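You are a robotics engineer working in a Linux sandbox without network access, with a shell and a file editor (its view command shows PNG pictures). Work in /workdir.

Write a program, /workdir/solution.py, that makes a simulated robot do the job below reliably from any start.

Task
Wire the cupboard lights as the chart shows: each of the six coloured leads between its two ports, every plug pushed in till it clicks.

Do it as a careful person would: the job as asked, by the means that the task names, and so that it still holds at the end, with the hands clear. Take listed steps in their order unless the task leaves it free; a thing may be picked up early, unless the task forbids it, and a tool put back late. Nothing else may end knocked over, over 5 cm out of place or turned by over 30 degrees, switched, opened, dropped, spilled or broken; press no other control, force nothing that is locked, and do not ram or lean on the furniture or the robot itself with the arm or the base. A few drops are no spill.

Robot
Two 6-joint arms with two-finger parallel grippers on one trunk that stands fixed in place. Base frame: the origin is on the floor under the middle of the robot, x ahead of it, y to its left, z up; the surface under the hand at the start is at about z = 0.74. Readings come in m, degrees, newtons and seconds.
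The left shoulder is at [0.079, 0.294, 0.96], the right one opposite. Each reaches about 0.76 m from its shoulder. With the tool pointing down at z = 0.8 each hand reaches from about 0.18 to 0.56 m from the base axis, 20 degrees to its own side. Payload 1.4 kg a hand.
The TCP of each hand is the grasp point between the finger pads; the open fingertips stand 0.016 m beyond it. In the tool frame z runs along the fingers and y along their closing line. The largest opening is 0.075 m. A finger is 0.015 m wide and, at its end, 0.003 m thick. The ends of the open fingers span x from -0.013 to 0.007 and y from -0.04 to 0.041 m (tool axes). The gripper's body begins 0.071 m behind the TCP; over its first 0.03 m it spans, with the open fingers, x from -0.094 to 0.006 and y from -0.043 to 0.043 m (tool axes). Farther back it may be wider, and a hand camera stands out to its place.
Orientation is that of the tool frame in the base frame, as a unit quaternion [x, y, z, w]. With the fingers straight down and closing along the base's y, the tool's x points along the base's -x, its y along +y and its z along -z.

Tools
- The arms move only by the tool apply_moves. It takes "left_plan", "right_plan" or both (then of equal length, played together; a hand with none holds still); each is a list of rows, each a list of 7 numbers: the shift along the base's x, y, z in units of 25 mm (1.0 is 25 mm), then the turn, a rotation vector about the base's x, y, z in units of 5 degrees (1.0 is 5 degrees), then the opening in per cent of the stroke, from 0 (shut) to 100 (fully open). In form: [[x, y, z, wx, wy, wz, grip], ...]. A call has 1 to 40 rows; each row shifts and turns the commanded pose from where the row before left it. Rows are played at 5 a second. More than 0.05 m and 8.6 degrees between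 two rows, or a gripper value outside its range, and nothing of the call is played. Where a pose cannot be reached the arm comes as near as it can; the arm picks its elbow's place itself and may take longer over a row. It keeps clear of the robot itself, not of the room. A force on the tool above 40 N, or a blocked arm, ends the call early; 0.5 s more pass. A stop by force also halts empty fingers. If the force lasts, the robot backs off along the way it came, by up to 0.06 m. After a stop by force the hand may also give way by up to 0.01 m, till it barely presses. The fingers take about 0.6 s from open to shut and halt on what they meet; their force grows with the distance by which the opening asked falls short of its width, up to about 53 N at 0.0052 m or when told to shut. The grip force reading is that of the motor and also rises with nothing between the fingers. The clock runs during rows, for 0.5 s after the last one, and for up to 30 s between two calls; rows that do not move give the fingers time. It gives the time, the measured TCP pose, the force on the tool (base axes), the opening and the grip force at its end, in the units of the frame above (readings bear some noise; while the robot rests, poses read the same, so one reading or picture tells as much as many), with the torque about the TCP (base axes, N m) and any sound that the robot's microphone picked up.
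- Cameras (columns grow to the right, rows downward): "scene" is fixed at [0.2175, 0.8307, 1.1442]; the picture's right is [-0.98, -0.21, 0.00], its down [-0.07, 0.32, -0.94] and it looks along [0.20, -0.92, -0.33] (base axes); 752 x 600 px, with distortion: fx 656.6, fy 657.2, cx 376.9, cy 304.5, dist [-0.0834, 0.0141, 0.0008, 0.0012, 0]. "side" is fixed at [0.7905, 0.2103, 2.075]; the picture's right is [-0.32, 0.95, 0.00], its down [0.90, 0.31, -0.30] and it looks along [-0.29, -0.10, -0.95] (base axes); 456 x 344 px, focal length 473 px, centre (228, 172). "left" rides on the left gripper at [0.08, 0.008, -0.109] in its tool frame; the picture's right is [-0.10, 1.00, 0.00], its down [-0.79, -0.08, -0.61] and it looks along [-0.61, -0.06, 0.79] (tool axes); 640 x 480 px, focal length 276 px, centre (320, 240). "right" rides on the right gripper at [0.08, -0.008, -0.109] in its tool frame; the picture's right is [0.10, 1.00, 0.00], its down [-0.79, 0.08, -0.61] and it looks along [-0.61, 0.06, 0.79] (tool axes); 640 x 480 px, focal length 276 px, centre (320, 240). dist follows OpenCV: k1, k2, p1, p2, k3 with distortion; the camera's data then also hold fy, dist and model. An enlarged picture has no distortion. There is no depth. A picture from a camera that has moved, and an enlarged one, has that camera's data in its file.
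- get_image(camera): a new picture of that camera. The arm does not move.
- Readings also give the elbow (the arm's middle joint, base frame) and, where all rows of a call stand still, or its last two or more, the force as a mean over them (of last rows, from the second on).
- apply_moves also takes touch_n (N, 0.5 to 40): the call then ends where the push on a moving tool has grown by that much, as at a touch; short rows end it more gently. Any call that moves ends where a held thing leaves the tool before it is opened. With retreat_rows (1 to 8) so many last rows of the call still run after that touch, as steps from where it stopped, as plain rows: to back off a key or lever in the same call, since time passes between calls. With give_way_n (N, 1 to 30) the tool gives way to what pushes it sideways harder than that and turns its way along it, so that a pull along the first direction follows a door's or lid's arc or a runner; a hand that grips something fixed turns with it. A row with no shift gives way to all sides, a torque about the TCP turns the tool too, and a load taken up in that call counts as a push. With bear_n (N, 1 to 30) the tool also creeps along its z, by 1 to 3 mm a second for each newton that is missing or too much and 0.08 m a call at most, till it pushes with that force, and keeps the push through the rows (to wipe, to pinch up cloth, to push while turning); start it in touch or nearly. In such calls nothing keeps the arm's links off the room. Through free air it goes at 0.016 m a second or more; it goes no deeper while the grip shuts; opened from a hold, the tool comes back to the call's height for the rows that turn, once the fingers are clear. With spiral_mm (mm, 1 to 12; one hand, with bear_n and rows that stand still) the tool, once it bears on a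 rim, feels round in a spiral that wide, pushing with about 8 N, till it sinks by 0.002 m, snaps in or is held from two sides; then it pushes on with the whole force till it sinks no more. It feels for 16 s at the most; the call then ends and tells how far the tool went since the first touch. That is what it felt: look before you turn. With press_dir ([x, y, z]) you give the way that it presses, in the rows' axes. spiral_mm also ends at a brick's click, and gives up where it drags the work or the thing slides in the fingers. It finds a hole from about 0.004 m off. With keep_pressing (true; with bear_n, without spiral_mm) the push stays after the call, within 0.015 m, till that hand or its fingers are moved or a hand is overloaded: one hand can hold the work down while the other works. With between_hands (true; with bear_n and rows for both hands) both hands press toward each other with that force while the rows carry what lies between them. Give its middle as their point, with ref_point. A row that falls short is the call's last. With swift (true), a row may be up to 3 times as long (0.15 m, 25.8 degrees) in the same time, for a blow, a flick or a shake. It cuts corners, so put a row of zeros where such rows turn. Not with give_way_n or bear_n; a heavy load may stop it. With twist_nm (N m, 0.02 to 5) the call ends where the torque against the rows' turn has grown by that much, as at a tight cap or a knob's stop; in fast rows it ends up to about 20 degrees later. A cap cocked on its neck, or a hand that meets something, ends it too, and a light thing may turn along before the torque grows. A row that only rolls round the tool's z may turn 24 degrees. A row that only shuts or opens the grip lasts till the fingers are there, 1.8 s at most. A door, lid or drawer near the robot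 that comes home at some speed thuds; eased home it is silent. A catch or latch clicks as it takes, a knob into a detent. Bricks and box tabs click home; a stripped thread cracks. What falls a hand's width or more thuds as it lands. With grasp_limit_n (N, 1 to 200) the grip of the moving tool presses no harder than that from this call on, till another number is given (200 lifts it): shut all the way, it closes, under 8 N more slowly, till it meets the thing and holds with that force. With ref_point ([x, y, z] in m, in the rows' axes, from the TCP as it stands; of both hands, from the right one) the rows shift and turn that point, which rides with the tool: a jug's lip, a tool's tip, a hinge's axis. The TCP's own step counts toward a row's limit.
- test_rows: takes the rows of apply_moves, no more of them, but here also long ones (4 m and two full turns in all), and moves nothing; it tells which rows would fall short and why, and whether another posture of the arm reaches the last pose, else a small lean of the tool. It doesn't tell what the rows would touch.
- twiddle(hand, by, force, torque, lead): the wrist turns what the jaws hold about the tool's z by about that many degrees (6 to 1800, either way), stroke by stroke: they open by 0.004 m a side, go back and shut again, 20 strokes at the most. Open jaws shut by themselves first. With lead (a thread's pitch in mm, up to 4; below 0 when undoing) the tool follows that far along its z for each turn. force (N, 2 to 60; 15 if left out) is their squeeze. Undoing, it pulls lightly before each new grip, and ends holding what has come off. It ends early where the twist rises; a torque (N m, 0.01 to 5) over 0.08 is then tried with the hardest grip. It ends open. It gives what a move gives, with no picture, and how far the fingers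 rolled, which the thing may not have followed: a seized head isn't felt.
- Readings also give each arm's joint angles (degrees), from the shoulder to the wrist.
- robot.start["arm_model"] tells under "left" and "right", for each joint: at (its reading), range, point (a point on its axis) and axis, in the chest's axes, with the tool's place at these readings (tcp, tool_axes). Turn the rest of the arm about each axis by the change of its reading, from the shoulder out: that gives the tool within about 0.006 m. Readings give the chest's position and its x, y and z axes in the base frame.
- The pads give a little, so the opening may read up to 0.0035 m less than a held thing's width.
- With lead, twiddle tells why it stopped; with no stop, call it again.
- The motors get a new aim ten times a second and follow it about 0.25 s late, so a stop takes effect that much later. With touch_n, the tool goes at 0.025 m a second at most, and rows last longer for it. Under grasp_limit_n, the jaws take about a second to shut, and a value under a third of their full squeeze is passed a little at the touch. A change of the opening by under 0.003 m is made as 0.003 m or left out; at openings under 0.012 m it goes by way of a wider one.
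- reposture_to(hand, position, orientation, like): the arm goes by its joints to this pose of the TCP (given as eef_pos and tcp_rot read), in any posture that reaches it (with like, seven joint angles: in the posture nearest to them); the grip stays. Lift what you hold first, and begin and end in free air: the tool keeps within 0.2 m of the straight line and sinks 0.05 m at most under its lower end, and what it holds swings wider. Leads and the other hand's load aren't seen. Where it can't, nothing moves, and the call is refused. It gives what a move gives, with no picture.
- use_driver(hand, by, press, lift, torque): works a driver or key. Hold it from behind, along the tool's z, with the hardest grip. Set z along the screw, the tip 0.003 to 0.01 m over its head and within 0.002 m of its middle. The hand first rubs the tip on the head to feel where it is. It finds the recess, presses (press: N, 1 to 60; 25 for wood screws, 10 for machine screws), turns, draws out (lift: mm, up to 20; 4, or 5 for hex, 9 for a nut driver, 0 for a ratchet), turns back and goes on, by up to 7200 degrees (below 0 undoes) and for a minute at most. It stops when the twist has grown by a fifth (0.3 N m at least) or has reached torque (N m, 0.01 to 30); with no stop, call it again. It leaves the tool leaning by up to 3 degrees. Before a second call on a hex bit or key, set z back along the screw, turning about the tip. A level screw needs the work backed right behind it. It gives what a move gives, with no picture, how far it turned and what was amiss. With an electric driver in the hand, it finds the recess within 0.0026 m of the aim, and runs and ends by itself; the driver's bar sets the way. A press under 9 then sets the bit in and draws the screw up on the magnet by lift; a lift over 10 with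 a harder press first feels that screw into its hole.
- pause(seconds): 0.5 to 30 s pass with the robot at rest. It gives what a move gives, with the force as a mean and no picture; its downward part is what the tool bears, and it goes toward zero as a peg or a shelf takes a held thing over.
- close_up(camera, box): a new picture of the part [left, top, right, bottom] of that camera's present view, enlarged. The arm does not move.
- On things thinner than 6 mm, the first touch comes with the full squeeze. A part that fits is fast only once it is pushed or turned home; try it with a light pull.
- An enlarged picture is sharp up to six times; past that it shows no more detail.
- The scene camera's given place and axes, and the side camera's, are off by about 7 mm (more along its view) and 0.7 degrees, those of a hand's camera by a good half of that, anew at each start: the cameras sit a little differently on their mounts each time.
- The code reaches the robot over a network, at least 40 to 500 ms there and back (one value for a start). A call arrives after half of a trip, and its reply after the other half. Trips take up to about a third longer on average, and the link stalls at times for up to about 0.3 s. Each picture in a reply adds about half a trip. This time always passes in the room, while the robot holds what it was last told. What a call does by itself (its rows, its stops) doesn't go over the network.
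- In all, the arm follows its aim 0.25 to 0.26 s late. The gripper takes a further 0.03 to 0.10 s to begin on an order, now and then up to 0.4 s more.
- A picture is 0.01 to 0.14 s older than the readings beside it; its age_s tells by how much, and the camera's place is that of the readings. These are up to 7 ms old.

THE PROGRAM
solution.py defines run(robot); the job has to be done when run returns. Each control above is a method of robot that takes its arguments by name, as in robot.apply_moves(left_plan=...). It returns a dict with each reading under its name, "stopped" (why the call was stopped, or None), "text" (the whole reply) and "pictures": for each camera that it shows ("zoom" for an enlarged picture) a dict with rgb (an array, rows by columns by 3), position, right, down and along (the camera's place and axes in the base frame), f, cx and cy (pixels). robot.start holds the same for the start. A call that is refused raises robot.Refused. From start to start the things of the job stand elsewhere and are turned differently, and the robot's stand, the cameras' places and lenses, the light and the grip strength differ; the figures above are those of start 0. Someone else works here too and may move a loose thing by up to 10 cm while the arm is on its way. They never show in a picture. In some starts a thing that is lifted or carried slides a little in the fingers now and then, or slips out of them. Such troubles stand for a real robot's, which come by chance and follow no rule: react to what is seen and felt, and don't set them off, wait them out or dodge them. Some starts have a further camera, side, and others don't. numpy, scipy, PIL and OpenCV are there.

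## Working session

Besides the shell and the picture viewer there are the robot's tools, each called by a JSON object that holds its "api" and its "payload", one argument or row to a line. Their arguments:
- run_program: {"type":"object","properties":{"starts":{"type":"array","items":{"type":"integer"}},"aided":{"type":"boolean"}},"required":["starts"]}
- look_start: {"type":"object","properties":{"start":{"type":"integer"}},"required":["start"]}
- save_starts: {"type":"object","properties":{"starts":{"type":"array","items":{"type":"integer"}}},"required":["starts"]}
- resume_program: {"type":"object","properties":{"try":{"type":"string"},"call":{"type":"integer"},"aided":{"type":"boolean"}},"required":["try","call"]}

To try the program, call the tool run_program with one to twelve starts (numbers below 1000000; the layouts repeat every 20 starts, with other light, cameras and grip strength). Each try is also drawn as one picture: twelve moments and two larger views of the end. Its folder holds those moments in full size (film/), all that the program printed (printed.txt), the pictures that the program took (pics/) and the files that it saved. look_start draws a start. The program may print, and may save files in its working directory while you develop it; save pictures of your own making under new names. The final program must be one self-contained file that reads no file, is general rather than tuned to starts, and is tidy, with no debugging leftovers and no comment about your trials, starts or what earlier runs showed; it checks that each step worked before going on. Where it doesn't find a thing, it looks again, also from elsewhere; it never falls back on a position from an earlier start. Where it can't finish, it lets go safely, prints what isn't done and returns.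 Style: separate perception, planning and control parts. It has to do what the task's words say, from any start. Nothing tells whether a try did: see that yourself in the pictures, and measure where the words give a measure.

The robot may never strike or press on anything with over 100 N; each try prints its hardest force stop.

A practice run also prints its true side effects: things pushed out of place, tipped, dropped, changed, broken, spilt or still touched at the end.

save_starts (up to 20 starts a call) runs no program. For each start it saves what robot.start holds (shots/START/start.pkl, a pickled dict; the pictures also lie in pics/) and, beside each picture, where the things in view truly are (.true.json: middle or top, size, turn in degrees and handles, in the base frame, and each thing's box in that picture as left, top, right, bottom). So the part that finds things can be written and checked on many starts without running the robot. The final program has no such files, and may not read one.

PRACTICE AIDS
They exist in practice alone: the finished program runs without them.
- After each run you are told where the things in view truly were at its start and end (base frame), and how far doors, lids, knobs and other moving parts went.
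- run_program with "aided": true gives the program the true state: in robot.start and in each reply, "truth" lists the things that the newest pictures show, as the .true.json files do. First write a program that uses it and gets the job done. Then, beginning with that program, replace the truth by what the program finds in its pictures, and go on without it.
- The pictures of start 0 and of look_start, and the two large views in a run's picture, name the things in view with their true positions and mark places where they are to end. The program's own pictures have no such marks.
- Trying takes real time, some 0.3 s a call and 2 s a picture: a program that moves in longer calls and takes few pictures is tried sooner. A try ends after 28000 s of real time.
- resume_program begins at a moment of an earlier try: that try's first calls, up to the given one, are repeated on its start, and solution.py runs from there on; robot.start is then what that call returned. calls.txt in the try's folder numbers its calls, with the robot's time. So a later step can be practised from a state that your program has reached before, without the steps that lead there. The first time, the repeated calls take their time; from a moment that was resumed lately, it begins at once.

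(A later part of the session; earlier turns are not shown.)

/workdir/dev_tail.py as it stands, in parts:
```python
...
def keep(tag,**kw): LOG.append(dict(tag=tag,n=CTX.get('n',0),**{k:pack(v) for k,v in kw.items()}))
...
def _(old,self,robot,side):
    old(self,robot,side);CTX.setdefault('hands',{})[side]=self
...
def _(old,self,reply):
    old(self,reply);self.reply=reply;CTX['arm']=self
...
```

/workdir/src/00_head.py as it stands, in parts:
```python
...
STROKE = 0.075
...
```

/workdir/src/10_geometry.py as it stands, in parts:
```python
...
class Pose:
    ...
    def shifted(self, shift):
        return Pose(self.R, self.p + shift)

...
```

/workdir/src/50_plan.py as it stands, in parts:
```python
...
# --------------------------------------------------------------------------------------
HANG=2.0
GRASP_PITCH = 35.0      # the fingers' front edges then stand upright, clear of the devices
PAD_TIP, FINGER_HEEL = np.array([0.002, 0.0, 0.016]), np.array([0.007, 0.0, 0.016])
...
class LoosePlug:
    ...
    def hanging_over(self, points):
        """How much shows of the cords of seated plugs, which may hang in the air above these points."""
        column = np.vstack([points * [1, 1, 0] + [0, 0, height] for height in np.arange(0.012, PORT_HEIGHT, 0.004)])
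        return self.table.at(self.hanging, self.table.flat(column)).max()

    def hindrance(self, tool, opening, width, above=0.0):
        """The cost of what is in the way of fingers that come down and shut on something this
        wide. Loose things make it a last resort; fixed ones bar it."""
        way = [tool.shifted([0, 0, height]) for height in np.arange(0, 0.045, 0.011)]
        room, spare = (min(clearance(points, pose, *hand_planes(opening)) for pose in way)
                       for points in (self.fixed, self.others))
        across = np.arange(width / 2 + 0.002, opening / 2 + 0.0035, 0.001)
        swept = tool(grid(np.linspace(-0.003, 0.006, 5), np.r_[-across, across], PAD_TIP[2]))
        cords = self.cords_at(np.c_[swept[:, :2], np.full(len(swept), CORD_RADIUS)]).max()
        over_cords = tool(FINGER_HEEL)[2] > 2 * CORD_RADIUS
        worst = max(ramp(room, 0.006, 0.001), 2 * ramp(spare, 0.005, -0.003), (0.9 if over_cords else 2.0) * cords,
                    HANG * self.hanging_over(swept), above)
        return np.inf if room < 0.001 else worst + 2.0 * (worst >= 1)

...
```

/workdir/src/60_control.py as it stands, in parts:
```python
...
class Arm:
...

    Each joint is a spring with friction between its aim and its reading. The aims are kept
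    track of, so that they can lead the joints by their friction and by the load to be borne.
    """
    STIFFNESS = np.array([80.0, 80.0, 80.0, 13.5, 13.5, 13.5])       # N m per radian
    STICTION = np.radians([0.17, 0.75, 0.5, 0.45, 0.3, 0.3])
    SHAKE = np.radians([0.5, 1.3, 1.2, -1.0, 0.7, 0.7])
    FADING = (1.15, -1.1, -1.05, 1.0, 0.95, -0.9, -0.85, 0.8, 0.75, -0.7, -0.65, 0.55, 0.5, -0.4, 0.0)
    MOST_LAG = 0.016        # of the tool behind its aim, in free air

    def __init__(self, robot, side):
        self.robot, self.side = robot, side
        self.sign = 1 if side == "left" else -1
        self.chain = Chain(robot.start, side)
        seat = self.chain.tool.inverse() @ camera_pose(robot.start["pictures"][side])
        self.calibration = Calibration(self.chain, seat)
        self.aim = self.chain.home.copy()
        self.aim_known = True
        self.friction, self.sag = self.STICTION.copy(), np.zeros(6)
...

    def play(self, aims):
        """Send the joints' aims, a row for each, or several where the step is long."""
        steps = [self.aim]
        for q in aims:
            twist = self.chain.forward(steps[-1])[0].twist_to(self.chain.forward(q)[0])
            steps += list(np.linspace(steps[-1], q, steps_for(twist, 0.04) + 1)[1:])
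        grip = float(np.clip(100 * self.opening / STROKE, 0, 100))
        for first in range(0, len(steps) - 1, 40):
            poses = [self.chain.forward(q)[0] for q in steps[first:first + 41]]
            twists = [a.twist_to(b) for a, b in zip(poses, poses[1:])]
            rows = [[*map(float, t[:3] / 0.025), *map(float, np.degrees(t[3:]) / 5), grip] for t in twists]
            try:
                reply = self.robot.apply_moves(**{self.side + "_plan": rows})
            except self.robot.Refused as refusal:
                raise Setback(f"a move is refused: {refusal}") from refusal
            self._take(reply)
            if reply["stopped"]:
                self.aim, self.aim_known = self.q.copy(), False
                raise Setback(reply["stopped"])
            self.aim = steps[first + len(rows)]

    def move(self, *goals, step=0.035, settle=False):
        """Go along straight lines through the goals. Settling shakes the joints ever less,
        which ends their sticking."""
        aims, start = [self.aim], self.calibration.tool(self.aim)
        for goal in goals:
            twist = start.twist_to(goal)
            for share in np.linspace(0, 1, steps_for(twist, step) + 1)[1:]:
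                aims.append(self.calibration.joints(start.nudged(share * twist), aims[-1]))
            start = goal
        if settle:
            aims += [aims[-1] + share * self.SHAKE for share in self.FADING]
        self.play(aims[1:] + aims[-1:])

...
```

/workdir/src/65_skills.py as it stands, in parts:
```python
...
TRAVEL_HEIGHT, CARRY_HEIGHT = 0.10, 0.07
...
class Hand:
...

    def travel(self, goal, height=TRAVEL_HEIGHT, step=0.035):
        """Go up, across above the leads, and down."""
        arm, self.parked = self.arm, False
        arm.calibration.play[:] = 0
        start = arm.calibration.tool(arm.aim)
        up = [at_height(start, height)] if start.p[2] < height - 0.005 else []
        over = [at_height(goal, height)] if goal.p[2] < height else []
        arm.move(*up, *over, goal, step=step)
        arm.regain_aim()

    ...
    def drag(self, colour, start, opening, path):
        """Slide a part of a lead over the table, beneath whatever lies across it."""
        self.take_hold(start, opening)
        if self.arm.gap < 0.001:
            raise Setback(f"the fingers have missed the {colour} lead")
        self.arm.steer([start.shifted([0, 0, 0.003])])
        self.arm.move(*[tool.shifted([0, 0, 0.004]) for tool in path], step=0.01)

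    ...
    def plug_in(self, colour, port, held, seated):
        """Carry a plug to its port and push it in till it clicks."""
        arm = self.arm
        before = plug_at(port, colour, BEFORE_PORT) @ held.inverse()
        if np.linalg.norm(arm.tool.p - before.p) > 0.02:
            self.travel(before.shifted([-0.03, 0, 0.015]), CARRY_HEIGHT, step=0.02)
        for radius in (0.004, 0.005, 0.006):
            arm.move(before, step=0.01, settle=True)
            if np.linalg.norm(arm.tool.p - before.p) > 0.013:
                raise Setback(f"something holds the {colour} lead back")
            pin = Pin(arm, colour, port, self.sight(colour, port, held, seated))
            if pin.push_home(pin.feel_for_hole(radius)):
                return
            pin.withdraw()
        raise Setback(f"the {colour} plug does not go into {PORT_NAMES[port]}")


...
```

```bash
cd /workdir && cat src/70*.py dev_tail.py summ.py
```

```text
# --------------------------------------------------------------------------------------
# The job
# --------------------------------------------------------------------------------------
class Job:
    MOST_SETBACKS = 24      # for each lead

    def __init__(self, robot):
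        self.hands = [Hand(robot, side) for side in ("left", "right")]
        self.seated = set()         # ports in which a plug has clicked
        self.doubtful = set()       # ports in which a plug may stick without having clicked
        self.lying = {colour: [] for colour in CHART}
        self.setbacks = dict.fromkeys(CHART, 0)
        self.tried = []             # where the fingers have taken hold without getting a plug in
        self.phantoms = {colour: [] for colour in CHART}        # where a close look has shown no plug

    @property
    def board(self):
        """The board frame in the base frame, as the arm that is calibrated first finds it."""
        return self.hands[1].arm.calibration.board

    def use(self, hand):
        for other in self.hands:
            if other is not hand:
                other.park()
        return hand

    def hand_at(self, y):
        return self.hands[int(self.board([-0.1, y, 0])[1] < 0)]

    def hand_for(self, *poses):
        """The hand that reaches these poses of the tool best, or None."""
        strain, index = min((hand.strain(*poses), index) for index, hand in enumerate(self.hands))
        return self.hands[index] if strain < np.inf else None

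    def open_ports(self, colour):
        return [port for port in CHART[colour] if port not in self.seated]

    def note_seated(self, port):
        self.seated.add(port)
        self.doubtful.discard(port)

    def look_over(self, x, y, hand=None):
        """Look down on the table, and note the plugs that seem to lie there."""
        table = self.use(hand or self.hand_at(y)).overview(x, y, self.seated | self.doubtful)
        middle = table.view.pose.p[1]
        for colour in CHART:
            matches = table.plugs(colour) if self.open_ports(colour) else []
            rated = [(rating - 0.15 * count_near(self.phantoms[colour], pose.p, 0.015), pose) for rating, pose in matches
                     if abs(pose.p[1] - middle) < 0.25 and self.board(pose.p)[0] > STAND_X + 0.05]
            found = [pose for rating, pose in sorted(rated, key=lambda match: -match[0]) if rating > FAR_RATING[colour]]
            unseen = [pose for pose in self.lying[colour]
                      if abs(pose.p[1] - middle) > 0.25 or table.at(np.float32(table.seen), pose.p[None])[0] < 0.5]
            self.lying[colour] = (found + unseen)[:len(self.open_ports(colour))]
        return table

    def loose_plug(self, table, colour, pose, cord=None):
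        others = [other for poses in self.lying.values() for other in poses if np.linalg.norm(other.p - pose.p) > 0.009]
        return LoosePlug(table, colour, pose, others, self.seated | self.doubtful, self.board, cord)

    def look_closely(self, hand, colour):
        """Those of a lead's seeming plugs that a close look bears out."""
        looks = []
        for guess in self.lying[colour]:
            table = hand.close_map(guess.p, 2.0, self.seated | self.doubtful)
            fit = table.plug_near(colour, guess)
            if fit is None:
                self.phantoms[colour].append(guess.p)
            elif not count_near([other.p for other, _ in looks], fit.pose.p, 0.009):
                looks.append((fit.pose, table))
        self.lying[colour] = [pose for pose, _ in looks]
        return [self.loose_plug(table, colour, pose) for pose, table in looks]

    def search(self, colour):
        """Find a lead's loose plugs, from several places if need be, and last from above them."""
        x, y = viewpoint(self.lying[colour] or [seated_plug(port).shifted([-0.1, 0, 0]) for port in self.open_ports(colour)])
        for place in ((x, y), (-0.3, y + 0.12), (-0.3, y - 0.12), (-0.18, y + 0.06), (-0.18, y - 0.06),
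                      (-0.27, ROW_MIDDLE + 0.25), (-0.27, ROW_MIDDLE), (-0.27, ROW_MIDDLE - 0.25), (-0.27, y)):
            self.lying[colour] = []
            self.look_over(*place)
            better = viewpoint(self.lying[colour]) if self.lying[colour] else place
            if abs(better[1] - place[1]) > 0.05 or better[0] < place[0] - 0.05:
                self.look_over(*(place := better))
            if plugs := self.look_closely(self.hand_at(place[1]), colour):
                return plugs
        self.phantoms[colour].clear()
        return [self.follow_cord(colour)]

    def follow_cord(self, colour):
        """Follow the cord from a lead's seated plug to where it gets lost: the other plug is there."""
        for port, aside in itertools.product(self.seated.intersection(CHART[colour]), (0.0, -0.04, 0.04)):
            table = self.look_over(-0.26, PORTS[port, 1] + aside)
            cord = table.cord(colour, seated_plug(port), CORD_LENGTH)[::-1]
            if len(cord) > 24:
                x, y = cord[0] - cord[3]
                sleeve = lying_plug(*cord[0], np.degrees(np.arctan2(y, x)))
                return self.loose_plug(table, colour, Pose(sleeve.R, sleeve([-SLEEVE_END, 0, 0])), cord[:-16])
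        raise Setback(f"no {colour} plug is to be seen")

    def work_on(self, colour):
        """Bring one more plug of a lead into its port, or nearer to that."""
        for port in self.doubtful.intersection(CHART[colour]):
            return self.plug_anew(colour, port)
        for plug, port, pinch in options(self.search(colour), self.seated, self.tried):
            start = plug.pose @ pinch.pose
            if pinch.lifts:
                if hand := self.hand_for(start, seated_plug(port) @ pinch.pose):
                    return self.connect(self.use(hand), plug, pinch, port)
            elif self.hand_for(start):
                for spot in plug.free_spots(port, self.tried)[:60:3]:
                    path = plug.drag_path(pinch, spot)
                    if path and (hand := self.hand_for(start, *path)):
                        self.lying[colour] = [spot]
                        return self.drag(self.use(hand), plug, pinch, path)
        raise Setback(f"the {colour} plug can be neither taken nor dragged")

    def drag(self, hand, plug, pinch, path):
        """Slide a plug that cannot be taken where it lies to a better place."""
        self.setbacks[plug.colour] += 1
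        self.tried.append((plug.pose @ pinch.pose)(PAD_TIP))
        try:
            pose = hand.hover(plug.colour, plug.pose, pinch, self.seated) or plug.pose
            hand.drag(plug.colour, lying_plug(*pose.p[:2], pose.yaw) @ pinch.pose, pinch.opening, path)
        finally:
            hand.let_go()

    def connect(self, hand, plug, pinch, port):
        """Take a plug off the table and plug it in; else put it back."""
        colour = plug.colour
        self.tried.append((plug.pose @ pinch.pose)(PAD_TIP))
        pose = hand.hover(colour, plug.pose, pinch, self.seated)
        if pose is None:
            raise Setback(f"the {colour} plug does not show where it was")
        if plug.hindrance(pose @ pinch.pose, pinch.opening, BODY_WIDTH) + hand.strain(pose @ pinch.pose) == np.inf:
            raise Setback(f"the {colour} plug cannot be taken as it lies")
        try:
            self.insert(hand, colour, port, hand.take_plug(colour, pose, pinch), pose @ pinch.pose)
            self.tried.pop()
            self.lying[colour] = [other for other in self.lying[colour] if other is not plug.pose]
        finally:
            hand.let_go()

    def insert(self, hand, colour, port, held, put_back):
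        try:
            hand.plug_in(colour, port, held, self.seated | self.doubtful)
            self.note_seated(port)
        except Setback:
            self.doubtful.add(port)
            if hand.arm.gap > 0.002 and (hand.arm.tool @ held)(pin_tip(colour))[0] < -0.003:
                hand.lay_down(put_back)
            raise

    def plug_anew(self, colour, port):
        """Take a new hold of a plug that sticks in its port without having clicked, and push it
        home; if need be, pull it out first."""
        self.doubtful.discard(port)
        plug, pinch = seated_plug(port).shifted([-0.004, 0, 0]), Pinch(plug_grasp(), 0.026)
        hand = self.hand_for(plug @ pinch.pose)
        if hand is None or port in self.use(hand).inspect([port])[0]:
            return
        try:
            hand.travel((plug @ pinch.pose).shifted([0, 0, 0.05]))
            held = hand.take_plug(colour, plug, pinch)
            self.doubtful.add(port)
            pin = Pin(hand.arm, colour, port, held)
            if pin.push_home():
                return self.note_seated(port)
            pin.withdraw()
            self.doubtful.discard(port)
            self.insert(hand, colour, port, held, lying_plug(-0.09, PORTS[port, 1], 0) @ pinch.pose)
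        finally:
            hand.let_go()

    def check(self, ports):
        """Look at these ports once more: a plug may have been pulled out, fully or in part."""
        empty, short = self.use(self.hand_at(PORTS[ports, 1].mean())).inspect(ports)
        self.doubtful |= short & self.seated
        self.seated -= empty | short

    def wire(self):
        while (colour := next_lead(self.lying, self.seated, self.setbacks)) and self.setbacks[colour] < self.MOST_SETBACKS:
            if not attempt(self.work_on, colour):
                self.setbacks[colour] += 1

    def run(self):
        left, right = self.hands
        self.use(right).calibrate()
        attempt(self.look_over, -0.29, ROW_MIDDLE - 0.2, right)
        left.arm.calibration.expect_board(right.arm.calibration)
        self.use(left).calibrate()
        attempt(self.look_over, -0.29, ROW_MIDDLE + 0.2, left)
        for _ in range(3):
            self.wire()
            wired = set(self.seated)
            for first in range(0, len(PORTS), 3):
                attempt(self.check, [first, first + 1, first + 2])
            if self.seated == wired:
                break

    def finish(self):
        for hand in self.hands:
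            if not any(attempt(hand.park) for _ in range(2)):
                print(f"Not done: the {hand.arm.side} hand is not parked.")
        for colour in CHART:
            for port in self.open_ports(colour):
                print(f"Not done: the {colour} lead is not plugged into {PORT_NAMES[port]}.")
        if len(self.seated) == len(PORTS):
            print("All twelve plugs have clicked into their ports.")


def run(robot):
    job = Job(robot)
    attempt(job.run)
    job.finish()


# ---- development logging ----
import pickle,sys,time,traceback
SEEN=set();LOG=[];TXT=open('log.txt','w');CTX={}
np.set_printoptions(precision=4,suppress=True,linewidth=200)
def pack(v):
    if isinstance(v,View): return dict(v.__dict__,pose=(v.pose.R,v.pose.p),rgb=cv2.imencode('.png',v.rgb)[1])
    if isinstance(v,Pose): return (v.R,v.p)
    return v
def keep(tag,**kw): LOG.append(dict(tag=tag,n=CTX.get('n',0),**{k:pack(v) for k,v in kw.items()}))
def say(*a): print('[%d]'%CTX.get('n',0),*a,file=TXT,flush=True)
def mm(v): return (np.asarray(v)*1e3).round(1)
def pl(p): return '%.0f,%.0f,%.0f'%(p.p[0]*1e3,p.p[1]*1e3,p.yaw)
def wrap(owner,name):
    def deco(f):
        old=getattr(owner,name) if owner else globals()[name]
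        g=lambda *a,**k:f(old,*a,**k)
        setattr(owner,name,g) if owner else globals().__setitem__(name,g)
    return deco
class Counted:
    def __init__(s,r): s.r=r
    def __getattr__(s,k):
        v=getattr(s.r,k)
        if k in('start','Refused'): return v
        def f(**kw):
            CTX['n']=CTX.get('n',0)+1;r=v(**kw)
            for l in r['text'].split('\n'):
                if l.startswith(('heard','stopped')): say('   *',l[:150])
                elif not l.startswith(('time','left_','right_','chest')) and (key:=k+re.sub(r'[-0-9.]+','#',l)[:60]) not in SEEN and 'joints allow' not in l and k not in('get_image','close_up'): SEEN.add(key);say('TEXT',k,l[:300])
            return r
        return f
def ctx(arm): return dict(tool=arm.tool,gap=arm.gap,side=arm.side,table=CTX['hands'][arm.side].table,colour=CTX.get('colour'),port=CTX.get('port'))
@wrap(Hand,'__init__')
def _(old,self,robot,side):
    old(self,robot,side);CTX.setdefault('hands',{})[side]=self
@wrap(Arm,'_take')
def _(old,self,reply):
    old(self,reply);self.reply=reply;CTX['arm']=self
@wrap(Arm,'play')
def _(old,self,aims):
    q0=self.q.copy()
    try: old(self,aims)
    finally: keep('call',side=self.side,aims=np.array(aims),q0=q0,q=self.q.copy(),F=self.reply[self.side+'_ft_force'],T=self.reply[self.side+'_ft_torque'],gap=self.gap,tool=self.tool,time=self.reply['time'])
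@wrap(Arm,'look')
def _(old,self,*a,**k):
    v=old(self,*a,**k);CTX['view']=v;CTX['arm']=self;return v
@wrap(Arm,'steer')
def _(old,self,goals,forces=np.zeros(3),at=np.zeros(3)):
    r=old(self,goals,forces,at);fx=np.atleast_2d(forces)[:,0];push=fx[np.abs(fx).argmax()]
    if CTX.get('port') is not None and np.any(at): say('   push %4.1f'%push,'tip',mm(self.tool(at)-PORTS[CTX['port']]),'goal',mm(goals[-1](at)-PORTS[CTX['port']]),'F',self.reply[self.side+'_ft_force'],'rows',len(goals));keep('push',push=push,tip=self.tool(at)-PORTS[CTX['port']],clicked=self.clicked,port=CTX['port'],rows=len(goals),F=self.reply[self.side+'_ft_force'],variant=CTX.get('variant'))
    else: say('   steer err',mm(self.tool.p-goals[-1].p),'z',mm(goals[-1].p[2]))
    return r
@wrap(Calibration,'add')
def _(old,self,view,px):
    t=self.tool(view.q);old(self,view,px);say('  ports',list(px),mm(self.tool(view.q).p-t.p))
@wrap(Calibration,'shift_seat')
def _(old,self,sh):
    old(self,sh);say('CAL finger seat',mm(sh),'hand',mm(self.state[6:9]),'board',self.state[12:],'offs',np.degrees(self.state[:6]).round(1))
@wrap(None,'fit_plug')
def _(old,view,share,prior,*a,**k):
    f=old(view,share,prior,*a,**k);p,s=f.pose,f.end_supports;t=prior.twist_to(p)
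    if CTX.get('stage')=='posture': return f
    say('  fit',CTX.get('stage'),mm(t[:3]),np.degrees(t[3:]).round(1),'support %.1f %.1f'%tuple(s))
    keep('fit',v=view if view is not CTX.get('kept') else None,prior=prior,plug=p,support=min(s),stage=CTX.get('stage'),**ctx(CTX['arm']));CTX['kept']=view;return f
@wrap(TableMap,'posture')
def _(old,self,colour,guess):
    CTX['stage']='posture';p=old(self,colour,guess);CTX['stage']='hover'
    keep('fit' if p else 'lost',v=self.view,prior=guess,plug=p or guess,stage='hover',**ctx(CTX['arm']))
    if p is None: say('NOTE lost from hover')
    elif abs(p.dip)>3: say('NOTE dip %.0f'%p.dip)
    return p
@wrap(Job,'look_over')
def _(old,self,x,y,h=None):
    m=old(self,x,y,h);h=h or self.hand_at(y)
    keep('over',v=m.view,seated=set(self.seated),lying={c:[pack(p) for p in l] for c,l in self.lying.items()},**ctx(h.arm))
    say('over',h.arm.side,'x %.0f y %.0f'%(x*1e3,y*1e3),' '.join('%s:%s'%(c,';'.join(pl(p) for p in l)) for c,l in self.lying.items() if l));return m
@wrap(TableMap,'plug_near')
def _(old,self,colour,guess):
    if CTX.get('stage')=='posture': return old(self,colour,guess)
    CTX['stage']='top';r=old(self,colour,guess)
    if r is None: keep('lost',v=self.view,plug=guess,stage='top',**ctx(CTX['arm']));say('NOTE lost from top')
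    return r
@wrap(Job,'connect')
def _(old,self,hand,plug,pinch,port):
    CTX['port']=None;say('PICK',hand.arm.side,plug.colour,pl(plug.pose),'along %.0f open %.0f cost %.2f'%(pinch.pose(PAD_TIP)[0]*1e3,pinch.opening*1e3,pinch.cost))
    old(self,hand,plug,pinch,port)
@wrap(Job,'drag')
def _(old,self,hand,plug,pinch,path):
    CTX['why']='%s cost %.2f'%(pl(plug.pose),pinch.cost)+('' if plug.in_sight else ' BYCORD');old(self,hand,plug,pinch,path)
@wrap(Hand,'drag')
def _(old,self,colour,start,opening,path):
    say('DRAG',self.arm.side,colour,CTX['why'],'at',mm(start(PAD_TIP)),'yaw %.0f'%wrapped(start.yaw+180),'open',mm(opening),'to',mm(path[-1](PAD_TIP)),'yaw %.0f'%wrapped(path[-1].yaw+180));old(self,colour,start,opening,path);say('NOTE gap',self.arm.gap)
@wrap(Hand,'take_hold')
def _(old,self,tool,opening):
    try: old(self,tool,opening)
    finally: say('  hold err',mm(self.arm.tool.p-tool.p),'gap',self.arm.gap,'fr',np.degrees(self.arm.friction).round(1),'sag',np.degrees(self.arm.sag).round(1))
@wrap(Hand,'plug_in')
def _(old,self,colour,port,*a):
    CTX.update(port=port,stage='front',tries=0);say('PLUG',colour,port);old(self,colour,port,*a);say('  SEATED',port,'tries',CTX['tries'])
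@wrap(Job,'plug_anew')
def _(old,self,colour,port):
    CTX['port']=port;say('PICK ANEW',colour,port);old(self,colour,port)
@wrap(Hand,'inspect')
def _(old,self,ports):
    CTX['stage']='check';r=old(self,ports);keep('check',v=CTX['view'],empty=r[0],at=ports[len(ports)//2],**ctx(self.arm));say('CHECK',ports,r);return r
@wrap(Pin,'push_home')
def _(old,self,*a):
    CTX['tries']=CTX.get('tries',0)+1
    if VARIANTS:
        CTX['k']=CTX.get('k',-1)+1;CTX['variant'],Pin.WIGGLE,Pin.TURNS=VARIANTS[CTX['k']%len(VARIANTS)];say('NOTE',CTX['variant'])
    ok=old(self,*a)
    if HOME_PICS or not ok:
        v=self.arm.look(PORTS[self.port]-[.015,0,0],3.0);keep('home' if ok else 'miss',v=v,plug=self.arm.tool@self.held,**ctx(self.arm))
    return ok
@wrap(Arm,'regain_aim')
def _(old,self):
    n=CTX.get('n');lag=np.linalg.norm(self.chain.forward(self.q)[0].p-self.chain.forward(self.aim)[0].p);old(self)
    if CTX.get('n')!=n: say('NOTE regain',mm(lag),self.aim_known)
@wrap(Job,'work_on')
def _(old,self,colour):
    CTX['colour']=colour;CTX['port']=None
    try: old(self,colour)
    except Setback as e: say('SETBACK',colour,e);raise
HOME_PICS=False;VARIANTS=[]
_print=print
def print(*a,**k):
    if k or not str(a[0]).startswith('Setback'): _print(*a,**k)
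_run=run
def run(robot):
    t=time.process_time()
    try: _run(Counted(robot))
    finally: say('END cpu %.0f'%(time.process_time()-t),'time',CTX['arm'].reply['time']);pickle.dump(LOG,open('log.pkl','wb'))
import sys,re,glob
for pat in sys.argv[1:]:
  for path in sorted(glob.glob(f'/workdir/runs/{pat}*/log.txt')):
    print('==',path.split('/')[-2]);cur='';last=0;ff=''
    for l in open(path):
        l=re.sub(r' +',' ',l.rstrip()).replace('[ ','[').replace(' ]',']')
        if ' CAL ' in l: print(l[:150])
        if 'PICK' in l or 'DRAG' in l or 'CHECK' in l and '{' in l or ' END' in l:
            if cur: print(cur)
            cur=l.replace('PICK ','').replace('along -9 open 26 ','')
        elif ' fit front' in l:
            m=re.findall(r'-?\d+\.\d*',l);ff=ff or ' |f%s,%s p%s s%s'%(m[0],m[2],m[4],m[6])
        elif 'hold err' in l: cur+=' z'+l.split(']')[1].split()[-1]+(' gap'+l.split('gap ')[1].split()[0] if not 0.0105<float(l.split('gap ')[1].split()[0])<0.0135 else '')
        elif 'PLUG' in l: cur+=' ->'+l.split()[-1]
        elif ' push ' in l:
            cur+=ff;ff=''
            p=float(l.split()[2]);t=l.split('tip ')[1].split(' goal')[0]
            if p==3: cur+=' m'+t
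            if p>3: last=p;cur+=' '+t.strip('[').split()[0]
            if p<0: cur+=' pull%d'%-p
        elif 'heard' in l and 'snap' not in l: cur+=' *'+l.split('heard: ')[1]
        elif 'stopped' in l and 'SETBACK' not in l: cur+=' *STOP'
        elif 'SEATED' in l: cur+=' OK%d'%last
        elif 'SETBACK' in l: print(cur+ff,'\n   !!',l[:130]);cur='';ff=''
        elif 'NOTE' in l: cur+=' <'+l.split('NOTE ')[1]+'>'
    print(cur)
```

```bash
cd /workdir && cp -r src src_old_0440 && python - <<'E'
import re
def sub(f,a,b,n=1):
    s=open(f).read();assert s.count(a)>=1,(f,a);open(f,'w').write(s.replace(a,b)) 
sub('src/50_plan.py','HANG=2.0\n','')
sub('src/50_plan.py','HANG * self.hanging_over(swept)','2 * self.hanging_over(swept)')
f='src/60_control.py'
sub(f,'''    def play(self, aims):
        """Send the joints' aims, a row for each, or several where the step is long."""''','''    def play(self, aims, wary=False):
        """Send the joints' aims, a row for each, or several where the step is long. A wary move
        is slow, and ends if the hand is held back."""''')
sub(f,'''reply = self.robot.apply_moves(**{self.side + "_plan": rows})''','''reply = self.robot.apply_moves(**{self.side + "_plan": rows}, **limits)''')
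sub(f,'''        grip = float(np.clip(100 * self.opening / STROKE, 0, 100))
''','''        grip = float(np.clip(100 * self.opening / STROKE, 0, 100))
        limits = {"touch_n": self.MOST_PULL} if wary else {}
''')
sub(f,'''    MOST_LAG = 0.016        # of the tool behind its aim, in free air
''','''    MOST_LAG = 0.016        # of the tool behind its aim, in free air
    MOST_PULL = 20.0        # newtons on a cord
''')
sub(f,'def move(self, *goals, step=0.035, settle=False):','def move(self, *goals, step=0.035, settle=False, wary=False):')
sub(f,'self.play(aims[1:] + aims[-1:])','self.play(aims[1:] + aims[-1:], wary)')
f='src/65_skills.py'
sub(f,'def travel(self, goal, height=TRAVEL_HEIGHT, step=0.035):','def travel(self, goal, height=TRAVEL_HEIGHT, step=0.035, wary=False):')
sub(f,'arm.move(*up, *over, goal, step=step)','arm.move(*up, *over, goal, step=step, wary=wary)')
sub(f,'for tool in path], step=0.01)','for tool in path], step=0.01, wary=True)')
sub(f,'self.travel(before.shifted([-0.03, 0, 0.015]), CARRY_HEIGHT, step=0.02)','self.travel(before.shifted([-0.03, 0, 0.015]), CARRY_HEIGHT, step=0.02, wary=True)')
sub('src/70_job.py','MOST_SETBACKS = 24','MOST_SETBACKS = 36')
sub('dev_tail.py','''def _(old,self,aims):
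    q0=self.q.copy()
    try: old(self,aims)''','''def _(old,self,aims,wary=False):
    q0=self.q.copy()
    try: old(self,aims,wary)''')
sub('dev_tail.py',"finally: keep('call',","finally: keep('call',wary=wary,")
E
./build.sh; grep -n HANG t_hang.py | head -3
```

```text
1847 solution.py
16:            dev.HANG=h;cs.append((min([g.cost for g in lp.grasps()],default=9),min([g.cost for g in lp.holds()],default=9)))
```

{"api": "run_program", "payload": {
  "starts": [76,79,96,99,26,21]
}}

```text
start 76: the program ran to its end; ended at 834 s after 417 calls; force stops 0; side effects: none; picture: runs/020_start76/film.png
truly, at the start (base frame, m): red lead middle [0.35, 0.264, 0.743]; red plug middle [0.462, 0.241, 0.746], turned -117.0 degrees; red plug middle [0.434, 0.188, 0.746], turned -117.0 degrees; black lead middle [0.343, 0.06, 0.744]; black plug middle [0.439, 0.125, 0.746], turned -66.0 degrees; black plug middle [0.453, 0.082, 0.746], turned -64.0 degrees; blue lead middle [0.348, -0.009, 0.744]; blue plug middle [0.456, -0.016, 0.746], turned -110.0 degrees; blue plug middle [0.455, -0.048, 0.746], turned -98.0 degrees; yellow lead middle [0.322, -0.197, 0.743]; yellow plug middle [0.408, -0.123, 0.746], turned -65.0 degrees; yellow plug middle [0.434, -0.177, 0.746], turned -65.0 degrees; green lead middle [0.358, -0.314, 0.743]; green plug middle [0.456, -0.255, 0.746], turned -74.0 degrees; green plug middle [0.472, -0.313, 0.746], turned -74.0 degrees; purple lead middle [0.243, -0.383, 0.741]
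truly, at the end (base frame, m): red lead middle [0.419, 0.098, 0.76]; red plug middle [0.526, 0.155, 0.776], turned -90.0 degrees; red plug middle [0.525, 0.035, 0.776], turned -91.0 degrees; black lead middle [0.425, 0.145, 0.76]; black plug middle [0.528, 0.235, 0.776], turned -90.0 degrees; black plug middle [0.528, 0.075, 0.776], turned -90.0 degrees; blue lead middle [0.441, 0.011, 0.761]; blue plug middle [0.526, -0.005, 0.776], turned -90.0 degrees; blue plug middle [0.526, -0.07, 0.776], turned -91.0 degrees; yellow lead middle [0.438, -0.207, 0.762]; yellow plug middle [0.526, -0.15, 0.776], turned -90.0 degrees; yellow plug middle [0.525, -0.325, 0.776], turned -92.0 degrees; green lead middle [0.422, -0.188, 0.758]; green plug middle [0.526, -0.114, 0.776], turned -89.0 degrees; green plug middle [0.526, -0.258, 0.776], turned -90.0 degrees; purple lead middle [0.429, -0.286, 0.758]
All twelve plugs have clicked into their ports.

start 79: the program ran to its end; ended at 910 s after 427 calls; force stops 0; side effects: none; picture: runs/020_start79/film.png
truly, at the start (base frame, m): red lead middle [0.328, 0.277, 0.743]; red plug middle [0.43, 0.327, 0.746], turned -79.0 degrees; red plug middle [0.441, 0.268, 0.746], turned -79.0 degrees; black lead middle [0.382, 0.147, 0.743]; black plug middle [0.496, 0.169, 0.746], turned -94.0 degrees; black plug middle [0.492, 0.109, 0.746], turned -94.0 degrees; blue lead middle [0.369, 0.004, 0.744]; blue plug middle [0.486, 0.034, 0.746], turned -87.0 degrees; blue plug middle [0.471, -0.024, 0.746], turned -86.0 degrees; yellow lead middle [0.36, -0.064, 0.744]; yellow plug middle [0.476, -0.072, 0.747], turned -109.0 degrees; yellow plug middle [0.454, -0.121, 0.746], turned -100.0 degrees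; green lead middle [0.26, -0.233, 0.742]; green plug middle [0.353, -0.167, 0.746], turned -70.0 degrees; green plug middle [0.373, -0.224, 0.746], turned -70.0 degrees; purple lead middle [0.35, -0.335, 0.743]
truly, at the end (base frame, m): red lead middle [0.451, 0.113, 0.765]; red plug middle [0.526, 0.205, 0.776], turned -89.0 degrees; red plug middle [0.526, 0.085, 0.776], turned -90.0 degrees; black lead middle [0.428, 0.186, 0.759]; black plug middle [0.528, 0.285, 0.776], turned -90.0 degrees; black plug middle [0.528, 0.125, 0.776], turned -89.0 degrees; blue lead middle [0.446, -0.039, 0.761]; blue plug middle [0.526, 0.044, 0.776], turned -89.0 degrees; blue plug middle [0.526, -0.02, 0.776], turned -90.0 degrees; yellow lead middle [0.429, -0.179, 0.759]; yellow plug middle [0.526, -0.1, 0.776], turned -90.0 degrees; yellow plug middle [0.526, -0.276, 0.776], turned -91.0 degrees; green lead middle [0.421, -0.137, 0.759]; green plug middle [0.525, -0.065, 0.776], turned -88.0 degrees; green plug middle [0.526, -0.208, 0.776], turned -91.0 degrees; purple lead middle [0.428, -0.24, 0.761]
All twelve plugs have clicked into their ports.

start 96: the program ran to its end; ended at 1038 s after 439 calls; force stops 0; side effects: none; picture: runs/020_start96/film.png
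truly, at the start (base frame, m): red lead middle [0.35, 0.264, 0.743]; red plug middle [0.462, 0.241, 0.746], turned -117.0 degrees; red plug middle [0.434, 0.188, 0.746], turned -117.0 degrees; black lead middle [0.343, 0.06, 0.744]; black plug middle [0.439, 0.125, 0.746], turned -66.0 degrees; black plug middle [0.453, 0.082, 0.746], turned -64.0 degrees; blue lead middle [0.348, -0.009, 0.744]; blue plug middle [0.456, -0.016, 0.746], turned -110.0 degrees; blue plug middle [0.455, -0.048, 0.746], turned -98.0 degrees; yellow lead middle [0.322, -0.197, 0.743]; yellow plug middle [0.408, -0.123, 0.746], turned -65.0 degrees; yellow plug middle [0.434, -0.177, 0.746], turned -65.0 degrees; green lead middle [0.358, -0.314, 0.743]; green plug middle [0.456, -0.255, 0.746], turned -74.0 degrees; green plug middle [0.472, -0.313, 0.746], turned -74.0 degrees; purple lead middle [0.243, -0.383, 0.741]
truly, at the end (base frame, m): red lead middle [0.419, 0.097, 0.759]; red plug middle [0.526, 0.155, 0.776], turned -90.0 degrees; red plug middle [0.526, 0.035, 0.776], turned -90.0 degrees; black lead middle [0.436, 0.12, 0.761]; black plug middle [0.528, 0.235, 0.776], turned -89.0 degrees; black plug middle [0.528, 0.075, 0.776], turned -90.0 degrees; blue lead middle [0.427, -0.007, 0.759]; blue plug middle [0.526, -0.005, 0.776], turned -91.0 degrees; blue plug middle [0.526, -0.07, 0.776], turned -91.0 degrees; yellow lead middle [0.479, -0.202, 0.784]; yellow plug middle [0.526, -0.15, 0.776], turned -90.0 degrees; yellow plug middle [0.526, -0.326, 0.776], turned -91.0 degrees; green lead middle [0.423, -0.196, 0.758]; green plug middle [0.526, -0.114, 0.776], turned -89.0 degrees; green plug middle [0.526, -0.258, 0.776], turned -90.0 degrees; purple lead middle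 [0.429, -0.29, 0.76]
All twelve plugs have clicked into their ports.

start 99: the program ran to its end; ended at 1600 s after 746 calls; force stops 0; side effects: none; picture: runs/020_start99/film.png
truly, at the start (base frame, m): red lead middle [0.328, 0.277, 0.743]; red plug middle [0.43, 0.327, 0.746], turned -79.0 degrees; red plug middle [0.441, 0.268, 0.746], turned -79.0 degrees; black lead middle [0.382, 0.147, 0.743]; black plug middle [0.496, 0.169, 0.746], turned -94.0 degrees; black plug middle [0.492, 0.109, 0.746], turned -94.0 degrees; blue lead middle [0.369, 0.004, 0.744]; blue plug middle [0.486, 0.034, 0.746], turned -87.0 degrees; blue plug middle [0.471, -0.024, 0.746], turned -86.0 degrees; yellow lead middle [0.36, -0.064, 0.744]; yellow plug middle [0.476, -0.072, 0.747], turned -109.0 degrees; yellow plug middle [0.454, -0.121, 0.746], turned -100.0 degrees; green lead middle [0.26, -0.233, 0.742]; green plug middle [0.353, -0.167, 0.746], turned -70.0 degrees; green plug middle [0.373, -0.224, 0.746], turned -70.0 degrees; purple lead middle [0.35, -0.335, 0.743]
truly, at the end (base frame, m): red lead middle [0.419, 0.137, 0.758]; red plug middle [0.525, 0.204, 0.776], turned -88.0 degrees; red plug middle [0.524, 0.085, 0.775], turned -91.0 degrees; black lead middle [0.429, 0.179, 0.761]; black plug middle [0.528, 0.285, 0.776], turned -90.0 degrees; black plug middle [0.527, 0.125, 0.776], turned -90.0 degrees; blue lead middle [0.443, -0.038, 0.758]; blue plug middle [0.526, 0.045, 0.776], turned -89.0 degrees; blue plug middle [0.525, -0.02, 0.776], turned -90.0 degrees; yellow lead middle [0.435, -0.169, 0.756]; yellow plug middle [0.526, -0.1, 0.775], turned -90.0 degrees; yellow plug middle [0.526, -0.276, 0.776],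 turned -91.0 degrees; green lead middle [0.422, -0.139, 0.756]; green plug middle [0.524, -0.064, 0.775], turned -89.0 degrees; green plug middle [0.526, -0.208, 0.776], turned -90.0 degrees; purple lead middle [0.43, -0.24, 0.76]
All twelve plugs have clicked into their ports.

start 26: the program ran to its end; ended at 854 s after 390 calls; force stops 0; side effects: none; picture: runs/020_start26/film.png
truly, at the start (base frame, m): red lead middle [0.275, 0.192, 0.743]; red plug middle [0.366, 0.258, 0.746], turned -66.0 degrees; red plug middle [0.386, 0.211, 0.746], turned -68.0 degrees; black lead middle [0.295, 0.15, 0.746]; black plug middle [0.417, 0.123, 0.746], turned -113.0 degrees; black plug middle [0.366, 0.065, 0.746], turned -119.0 degrees; blue lead middle [0.279, 0.016, 0.743]; blue plug middle [0.392, -0.002, 0.746], turned -115.0 degrees; blue plug middle [0.366, -0.057, 0.746], turned -115.0 degrees; yellow lead middle [0.322, -0.137, 0.743]; yellow plug middle [0.432, -0.108, 0.746], turned -91.0 degrees; yellow plug middle [0.431, -0.168, 0.746], turned -90.0 degrees; green lead middle [0.301, -0.273, 0.744]; green plug middle [0.408, -0.215, 0.746], turned -73.0 degrees; green plug middle [0.401, -0.26, 0.747], turned -63.0 degrees; purple lead middle [0.326, -0.354, 0.744]
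truly, at the end (base frame, m): red lead middle [0.401, 0.062, 0.765]; red plug middle [0.476, 0.154, 0.776], turned -88.0 degrees; red plug middle [0.476, 0.035, 0.776], turned -90.0 degrees; black lead middle [0.377, 0.136, 0.759]; black plug middle [0.477, 0.235, 0.776], turned -89.0 degrees; black plug middle [0.478, 0.075, 0.776], turned -90.0 degrees; blue lead middle [0.367, -0.038, 0.759]; blue plug middle [0.476, -0.005, 0.776], turned -90.0 degrees; blue plug middle [0.475, -0.07, 0.776], turned -90.0 degrees; yellow lead middle [0.386, -0.213, 0.759]; yellow plug middle [0.475, -0.15, 0.775], turned -91.0 degrees; yellow plug middle [0.476, -0.325, 0.776], turned -92.0 degrees; green lead middle [0.379, -0.196, 0.756]; green plug middle [0.475, -0.114, 0.776], turned -89.0 degrees; green plug middle [0.476, -0.258, 0.776], turned -89.0 degrees; purple lead middle [0.381, -0.281, 0.763]
All twelve plugs have clicked into their ports.

start 21: the program ran to its end; ended at 1074 s after 465 calls; force stops 0; side effects: none; picture: runs/020_start21/film.png
truly, at the start (base frame, m): red lead middle [0.369, 0.331, 0.743]; red plug middle [0.47, 0.384, 0.746], turned -78.0 degrees; red plug middle [0.483, 0.326, 0.746], turned -78.0 degrees; black lead middle [0.345, 0.207, 0.743]; black plug middle [0.461, 0.21, 0.746], turned -104.0 degrees; black plug middle [0.447, 0.152, 0.746], turned -104.0 degrees; blue lead middle [0.341, 0.072, 0.743]; blue plug middle [0.451, 0.102, 0.746], turned -90.0 degrees; blue plug middle [0.45, 0.042, 0.746], turned -90.0 degrees; yellow lead middle [0.302, -0.022, 0.744]; yellow plug middle [0.413, 0.01, 0.746], turned -88.0 degrees; yellow plug middle [0.411, -0.049, 0.747], turned -89.0 degrees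; green lead middle [0.375, -0.092, 0.743]; green plug middle [0.482, -0.117, 0.746], turned -119.0 degrees; green plug middle [0.46, -0.173, 0.746], turned -120.0 degrees; purple lead middle [0.321, -0.256, 0.743]
truly, at the end (base frame, m): red lead middle [0.453, 0.159, 0.765]; red plug middle [0.524, 0.254, 0.775], turned -88.0 degrees; red plug middle [0.526, 0.135, 0.776], turned -90.0 degrees; black lead middle [0.43, 0.233, 0.758]; black plug middle [0.528, 0.335, 0.776], turned -89.0 degrees; black plug middle [0.528, 0.175, 0.776], turned -90.0 degrees; blue lead middle [0.418, 0.06, 0.759]; blue plug middle [0.526, 0.095, 0.776], turned -90.0 degrees; blue plug middle [0.526, 0.03, 0.776], turned -90.0 degrees; yellow lead middle [0.425, -0.126, 0.761]; yellow plug middle [0.524, -0.05, 0.776], turned -90.0 degrees; yellow plug middle [0.526, -0.226, 0.776], turned -91.0 degrees; green lead middle [0.422, -0.099, 0.76]; green plug middle [0.526, -0.014, 0.776], turned -91.0 degrees; green plug middle [0.524, -0.158, 0.776], turned -90.0 degrees; purple lead middle [0.428, -0.189, 0.763]
All twelve plugs have clicked into their ports.
```

```bash
cd /workdir && python summ.py 020_ | grep -E "==|!!|DRAG|<|\*|ANEW|CHECK|pull|END" | cut -c1-260
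```

```text
== 020_start21
[242] DRAG left red -55,-11,45 cost 1.80 at [-78.5 -37. 2.4] yaw 45 open 14.6 to [-107.2 -50.5 2.4] yaw 15 z1.1 gap0.0014 <gap 0.0014>
[257] DRAG left red -67,-23,69 cost 1.68 at [-70.9 -31.2 2.9] yaw 68 open 23.7 to [-113. -53. 2.9] yaw 0 z1.1 <gap 0.0123>
   !! [273] SETBACK red the red plug cannot be taken as it lies
[278] DRAG left red -55,-35,49 cost 1.80 at [-77.2 -61.5 2.4] yaw 47 open 14.6 to [-136.6 -61.2 2.4] yaw 19 z1.2 gap0.0014 <gap 0.0014>
[294] DRAG left red -68,-20,60 cost 1.80 at [-85.3 -50.7 2.4] yaw 59 open 14.6 to [-133.9 -67.3 2.4] yaw 30 z1.4 gap0.0014 <gap 0.0014>
[361] DRAG right green -28,-462,-19 cost 1.79 at [-35. -460.2 2.9] yaw -19 open 23.7 to [-113. -447. 2.9] yaw -0 z0.5 <gap 0.0119>
[465] END cpu 39 time 1074.1
== 020_start26
[293] DRAG right green -27,-506,2 cost 1.58 at [-37.6 -507.6 2.9] yaw 1 open 23.7 to [-98. -490.5 2.9] yaw 0 z-0.8 <gap 0.012>
[390] END cpu 32 time 853.4
== 020_start76
[183] DRAG left black -19,-132,46 cost 1.90 at [-33.5 -145.8 2.9] yaw 45 open 19.0 to [-124. -147.4 2.9] yaw 0 z2. <gap 0.0121>
[304] DRAG right green -57,-563,-15 cost 1.88 at [-110.4 -548.1 2.3] yaw -17 open 14.6 to [-158.4 -562. 2.3] yaw -3 z0.8 gap0.0016 <gap 0.0016>
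[371] DRAG right purple -168,-455,68 cost 1.79 at [-180.8 -486.4 2.3] yaw 70 open 14.6 to [-116.2 -431.2 2.3] yaw 41 z1.4 gap0.0047 <gap 0.0043>
[384] right purple -97,-425,58 cost 0.36 <dip 5> z0.1 ->8 |f1.,0.9 p-1.4 s1.0 m[3. -1.1 1.] 5.2 8.8 OK16
[417] END cpu 35 time 834.1
== 020_start79
[269] right yellow -84,-404,-23 cost 0.35 z0.8 ->10 |f0.6,1.1 p-0.4 s1.0 m[3.5 -0.1 1.5] 6. 9.3 OK16 <dip 14>
[296] DRAG right yellow -16,-379,-37 cost 5.60 at [-75.9 -354.9 2.3] yaw -7 open 14.6 to [-152.8 -394.3 2.3] yaw 17 z1.5 gap0.0026 *STOP 
   !! [306] SETBACK yellow stopped in row 7 (right hand): the force on the tool changed by as much as was asked; the commanded pose now 
 <regain 9.0 True> <dip 15>
[314] DRAG right yellow -21,-318,15 cost 5.54 at [-75.1 -333.3 2.3] yaw 16 open 14.6 to [-143.2 -393.8 2.3] yaw 0 z0.8 gap0.0016 <gap 0.0019> <dip 6>
[330] DRAG right yellow -78,-356,2 cost 1.63 at [-82. -356.2 2.9] yaw 3 open 23.7 to [-105. -401.3 2.9] yaw -0 z0.5 <gap 0.0122>
[342] right yellow -83,-390,-15 along -6 open 26 cost 0.54 <dip 8> z2.3 ->7 |f1.2,0.8 p-5.7 s1.0 m[3.9 -1.1 1.8] 4.8 5.8 9.1 OK20
[427] END cpu 36 time 910.4
== 020_start96
[157] right blue -116,-248,-44 cost 0.29 z2.7 ->5 |f0.8,1.7 p-1.1 s1.0 m[5.8 -1. 1.1] 7.1 8.4 11.2 OK20 <dip 22>
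[187] DRAG left blue -29,-206,-54 cost 2.32 at [-32.9 -209.7 7.9] yaw -40 open 23.7 to [-90. -235.8 7.9] yaw -0 z1.1 <gap 0.012>
[203] left blue -70,-228,-55 cost 0.16 <dip 17> z1.5 ->4 |f1.9,2.1 p-2.1 s1.0 m[5.2 1.8 1.] 5.9 6.7 10.5 OK20
[232] DRAG left red -103,-48,-27 cost 1.51 at [-122.4 -39.3 2.9] yaw -28 open 19.0 to [-124. -138. 2.9] yaw -0 z1.5 <gap 0.012>
[275] DRAG left red -71,-1,45 cost 1.96 at [-96.5 -25.9 2.4] yaw 44 open 14.6 to [-152.5 -9.8 2.4] yaw 15 z1.9 gap0.0015 <gap 0.0012>
[344] DRAG right green -58,-564,-21 cost 1.89 at [-110.7 -551.2 2.4] yaw -8 open 14.6 to [-158.3 -567.3 2.4] yaw 6 z0.5 gap0.0018 <gap 0.0018>
[408] right purple -163,-460,52 along -6 open 21 cost 1.09 <dip 3> z0.4 ->8 |f0.2,-0.4 p-3.5 s1.0 m[4.7 -1.4 1.3] 6.8 10.3 OK16
[439] END cpu 37 time 1037.4
== 020_start99
[127] DRAG left black -26,-184,-16 cost 2.09 at [-67.8 -170.1 2.3] yaw -16 open 14.6 to [-148.2 -122.9 2.3] yaw 0 z1.6 gap0.0015 <gap 0.0015>
[145] DRAG left black -26,-189,-18 cost 2.20 at [-58.5 -175.2 2.4] yaw -17 open 14.6 to [-138.3 -128.4 2.4] yaw -0 z1.6 gap0.0017 <gap 0.0017>
[163] DRAG left black -27,-184,-15 cost 2.03 at [-79.6 -170.7 2.4] yaw -12 open 14.6 to [-143.3 -140.4 2.4] yaw 3 z1.8 gap0.0015 <gap 0.0015>
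[179] DRAG left black -25,-190,-19 cost 1.98 at [-77.5 -175. 2.3] yaw -13 open 14.6 to [-158.2 -131. 2.3] yaw 6 z2.9 gap0.002 <gap 0.002> <dip 5>
[200] DRAG left black -24,-212,-29 cost 2.46 at [-145.1 -143.2 2.2] yaw -29 open 14.6 to [-222.5 -227.8 2.2] yaw -0 z2.4 gap0.0011 <gap 0.001> <regain 17.3 True>
[217] DRAG left black -89,-185,-31 cost 1.85 at [-118.3 -166.1 2.4] yaw -31 open 14.6 to [-138.8 -138.8 2.4] yaw -1 z1.8 gap0.0018 <gap 0.0018>
[336] right yellow -85,-404,-23 along -6 open 26 cost 0.38 z0.3 ->10 |f0.2,0.6 p0.2 s1.0 m[2.4 -0.5 1.1] 3.9 4.5 5. 5.9 8. 9.7 OK30 <dip 15>
[366] DRAG right yellow -17,-379,-34 cost 5.60 at [-76.4 -355.1 2.3] yaw -6 open 14.6 to [-152.5 -396.5 2.3] yaw 20 z1.6 gap0.0022 *STOP 
   !! [376] SETBACK yellow stopped in row 6 (right hand): the force on the tool changed by as much as was asked; the commanded pose now 
 <regain 9.7 True> <dip 17>
[382] DRAG right yellow -18,-361,-29 cost 5.29 at [-78.9 -343.3 2.3] yaw 6 open 14.6 to [-151.2 -400.6 2.3] yaw 30 z1.5 gap0.0015 <gap 0.0015>
[398] right yellow -85,-334,34 cost 3.83 <dip 10> z-0.2 ->7 <regain 16.8 True> |f0.9,-0.3 p0.5 s0.3 m[-6.2 8.4 1.] -8.3 -7.9 |f1.,-0.8 p-4.2 s0.0 m[-5.7 8.2 1.] -7.9 -7.4 |f0.9,-0.8 p-3.5 s0.0 m[-6. 8.4 1.4] -7.8 -9.3 
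   !! [451] SETBACK yellow the yellow plug does not go into SPLITTER B
[451] ANEW yellow 7
[453] CHECK [7] ({7}, set()) <lost from hover>
[458] DRAG right yellow -61,-344,29 cost 5.18 at [-60.6 -344.2 2.9] yaw 29 open 23.7 to [-105. -419.2 2.9] yaw 0 z17.3 gap0.0235 
   !! [467] SETBACK yellow the fingers have met something on the way down
[526] left black -101,-140,-8 cost 0.39 z1.7 ->2 |f1.,2. p2.5 s1.0 m[5.6 0.3 1.9] 9.3 10.9 13.6 OK20 <dip 14>
[556] DRAG right yellow -61,-343,36 cost 5.55 at [-109.3 -363.6 2.3] yaw 9 open 14.6 to [-171. -358. 2.3] yaw 2 z0.7 gap0.0041 <gap 0.0045> <lost from hover>
[572] DRAG right yellow -56,-351,17 cost 5.10 at [-63.4 -353.7 2.9] yaw 17 open 23.7 to [-113. -426.4 2.9] yaw 0 z2. *STOP 
   !! [584] SETBACK yellow stopped in row 9 (right hand): the force on the tool changed by as much as was asked; the commanded pose now 
 <regain 9.6 True> <dip 17>
[592] DRAG right yellow -68,-349,29 cost 2.71 at [-171.7 -396.2 2.2] yaw 53 open 14.6 to [-223.9 -369.5 2.2] yaw 47 z3.6 gap0.0008 
   !! [602] SETBACK yellow the fingers have missed the yellow lead
 <dip 15>
[607] DRAG right yellow -68,-351,18 cost 2.91 at [-166.4 -407.6 2.3] yaw 62 open 14.6 to [-217.5 -386.7 2.3] yaw 59 z3. gap0.0 
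   !! [617] SETBACK yellow the fingers have missed the yellow lead
 <dip 14>
[622] DRAG right yellow -68,-349,19 cost 3.30 at [-164.7 -406.1 2.3] yaw 59 open 14.6 to [-217. -384.1 2.3] yaw 56 z3.8 gap0.0 
   !! [632] SETBACK yellow the fingers have missed the yellow lead
 <lost from hover>
[637] DRAG right yellow -68,-349,20 cost 5.19 at [-85.6 -355.8 2.9] yaw 20 open 19.0 to [-137.9 -340.7 2.9] yaw 20 z0.1 <gap 0.0119> <dip 10>
[653] DRAG right yellow -73,-355,17 cost 5.51 at [-160. -375.9 2.3] yaw 56 open 14.6 to [-204.4 -361.4 2.3] yaw 56 z1.2 gap0.0014 <gap 0.0013>
[681] DRAG right yellow -74,-356,11 cost 5.48 at [-106.9 -361.7 2.4] yaw 11 open 14.6 to [-138.6 -415.6 2.4] yaw 0 z4.2 gap0.0015 <gap 0.0014> <dip 9>
[698] DRAG right yellow -75,-412,-10 cost 1.68 at [-77.5 -410.4 2.9] yaw -10 open 23.7 to [-105. -426.7 2.9] yaw 40 z1.4 <gap 0.012>
[712] right yellow -83,-418,14 along -11 open 21 cost 1.00 <dip 10> z0. ->7 |f-0.1,0.2 p-1.7 s1.0 m[2.9 -1.6 0.5] 3.8 4.3 5.4 8.2 OK24
[746] END cpu 69 time 1599.4
```

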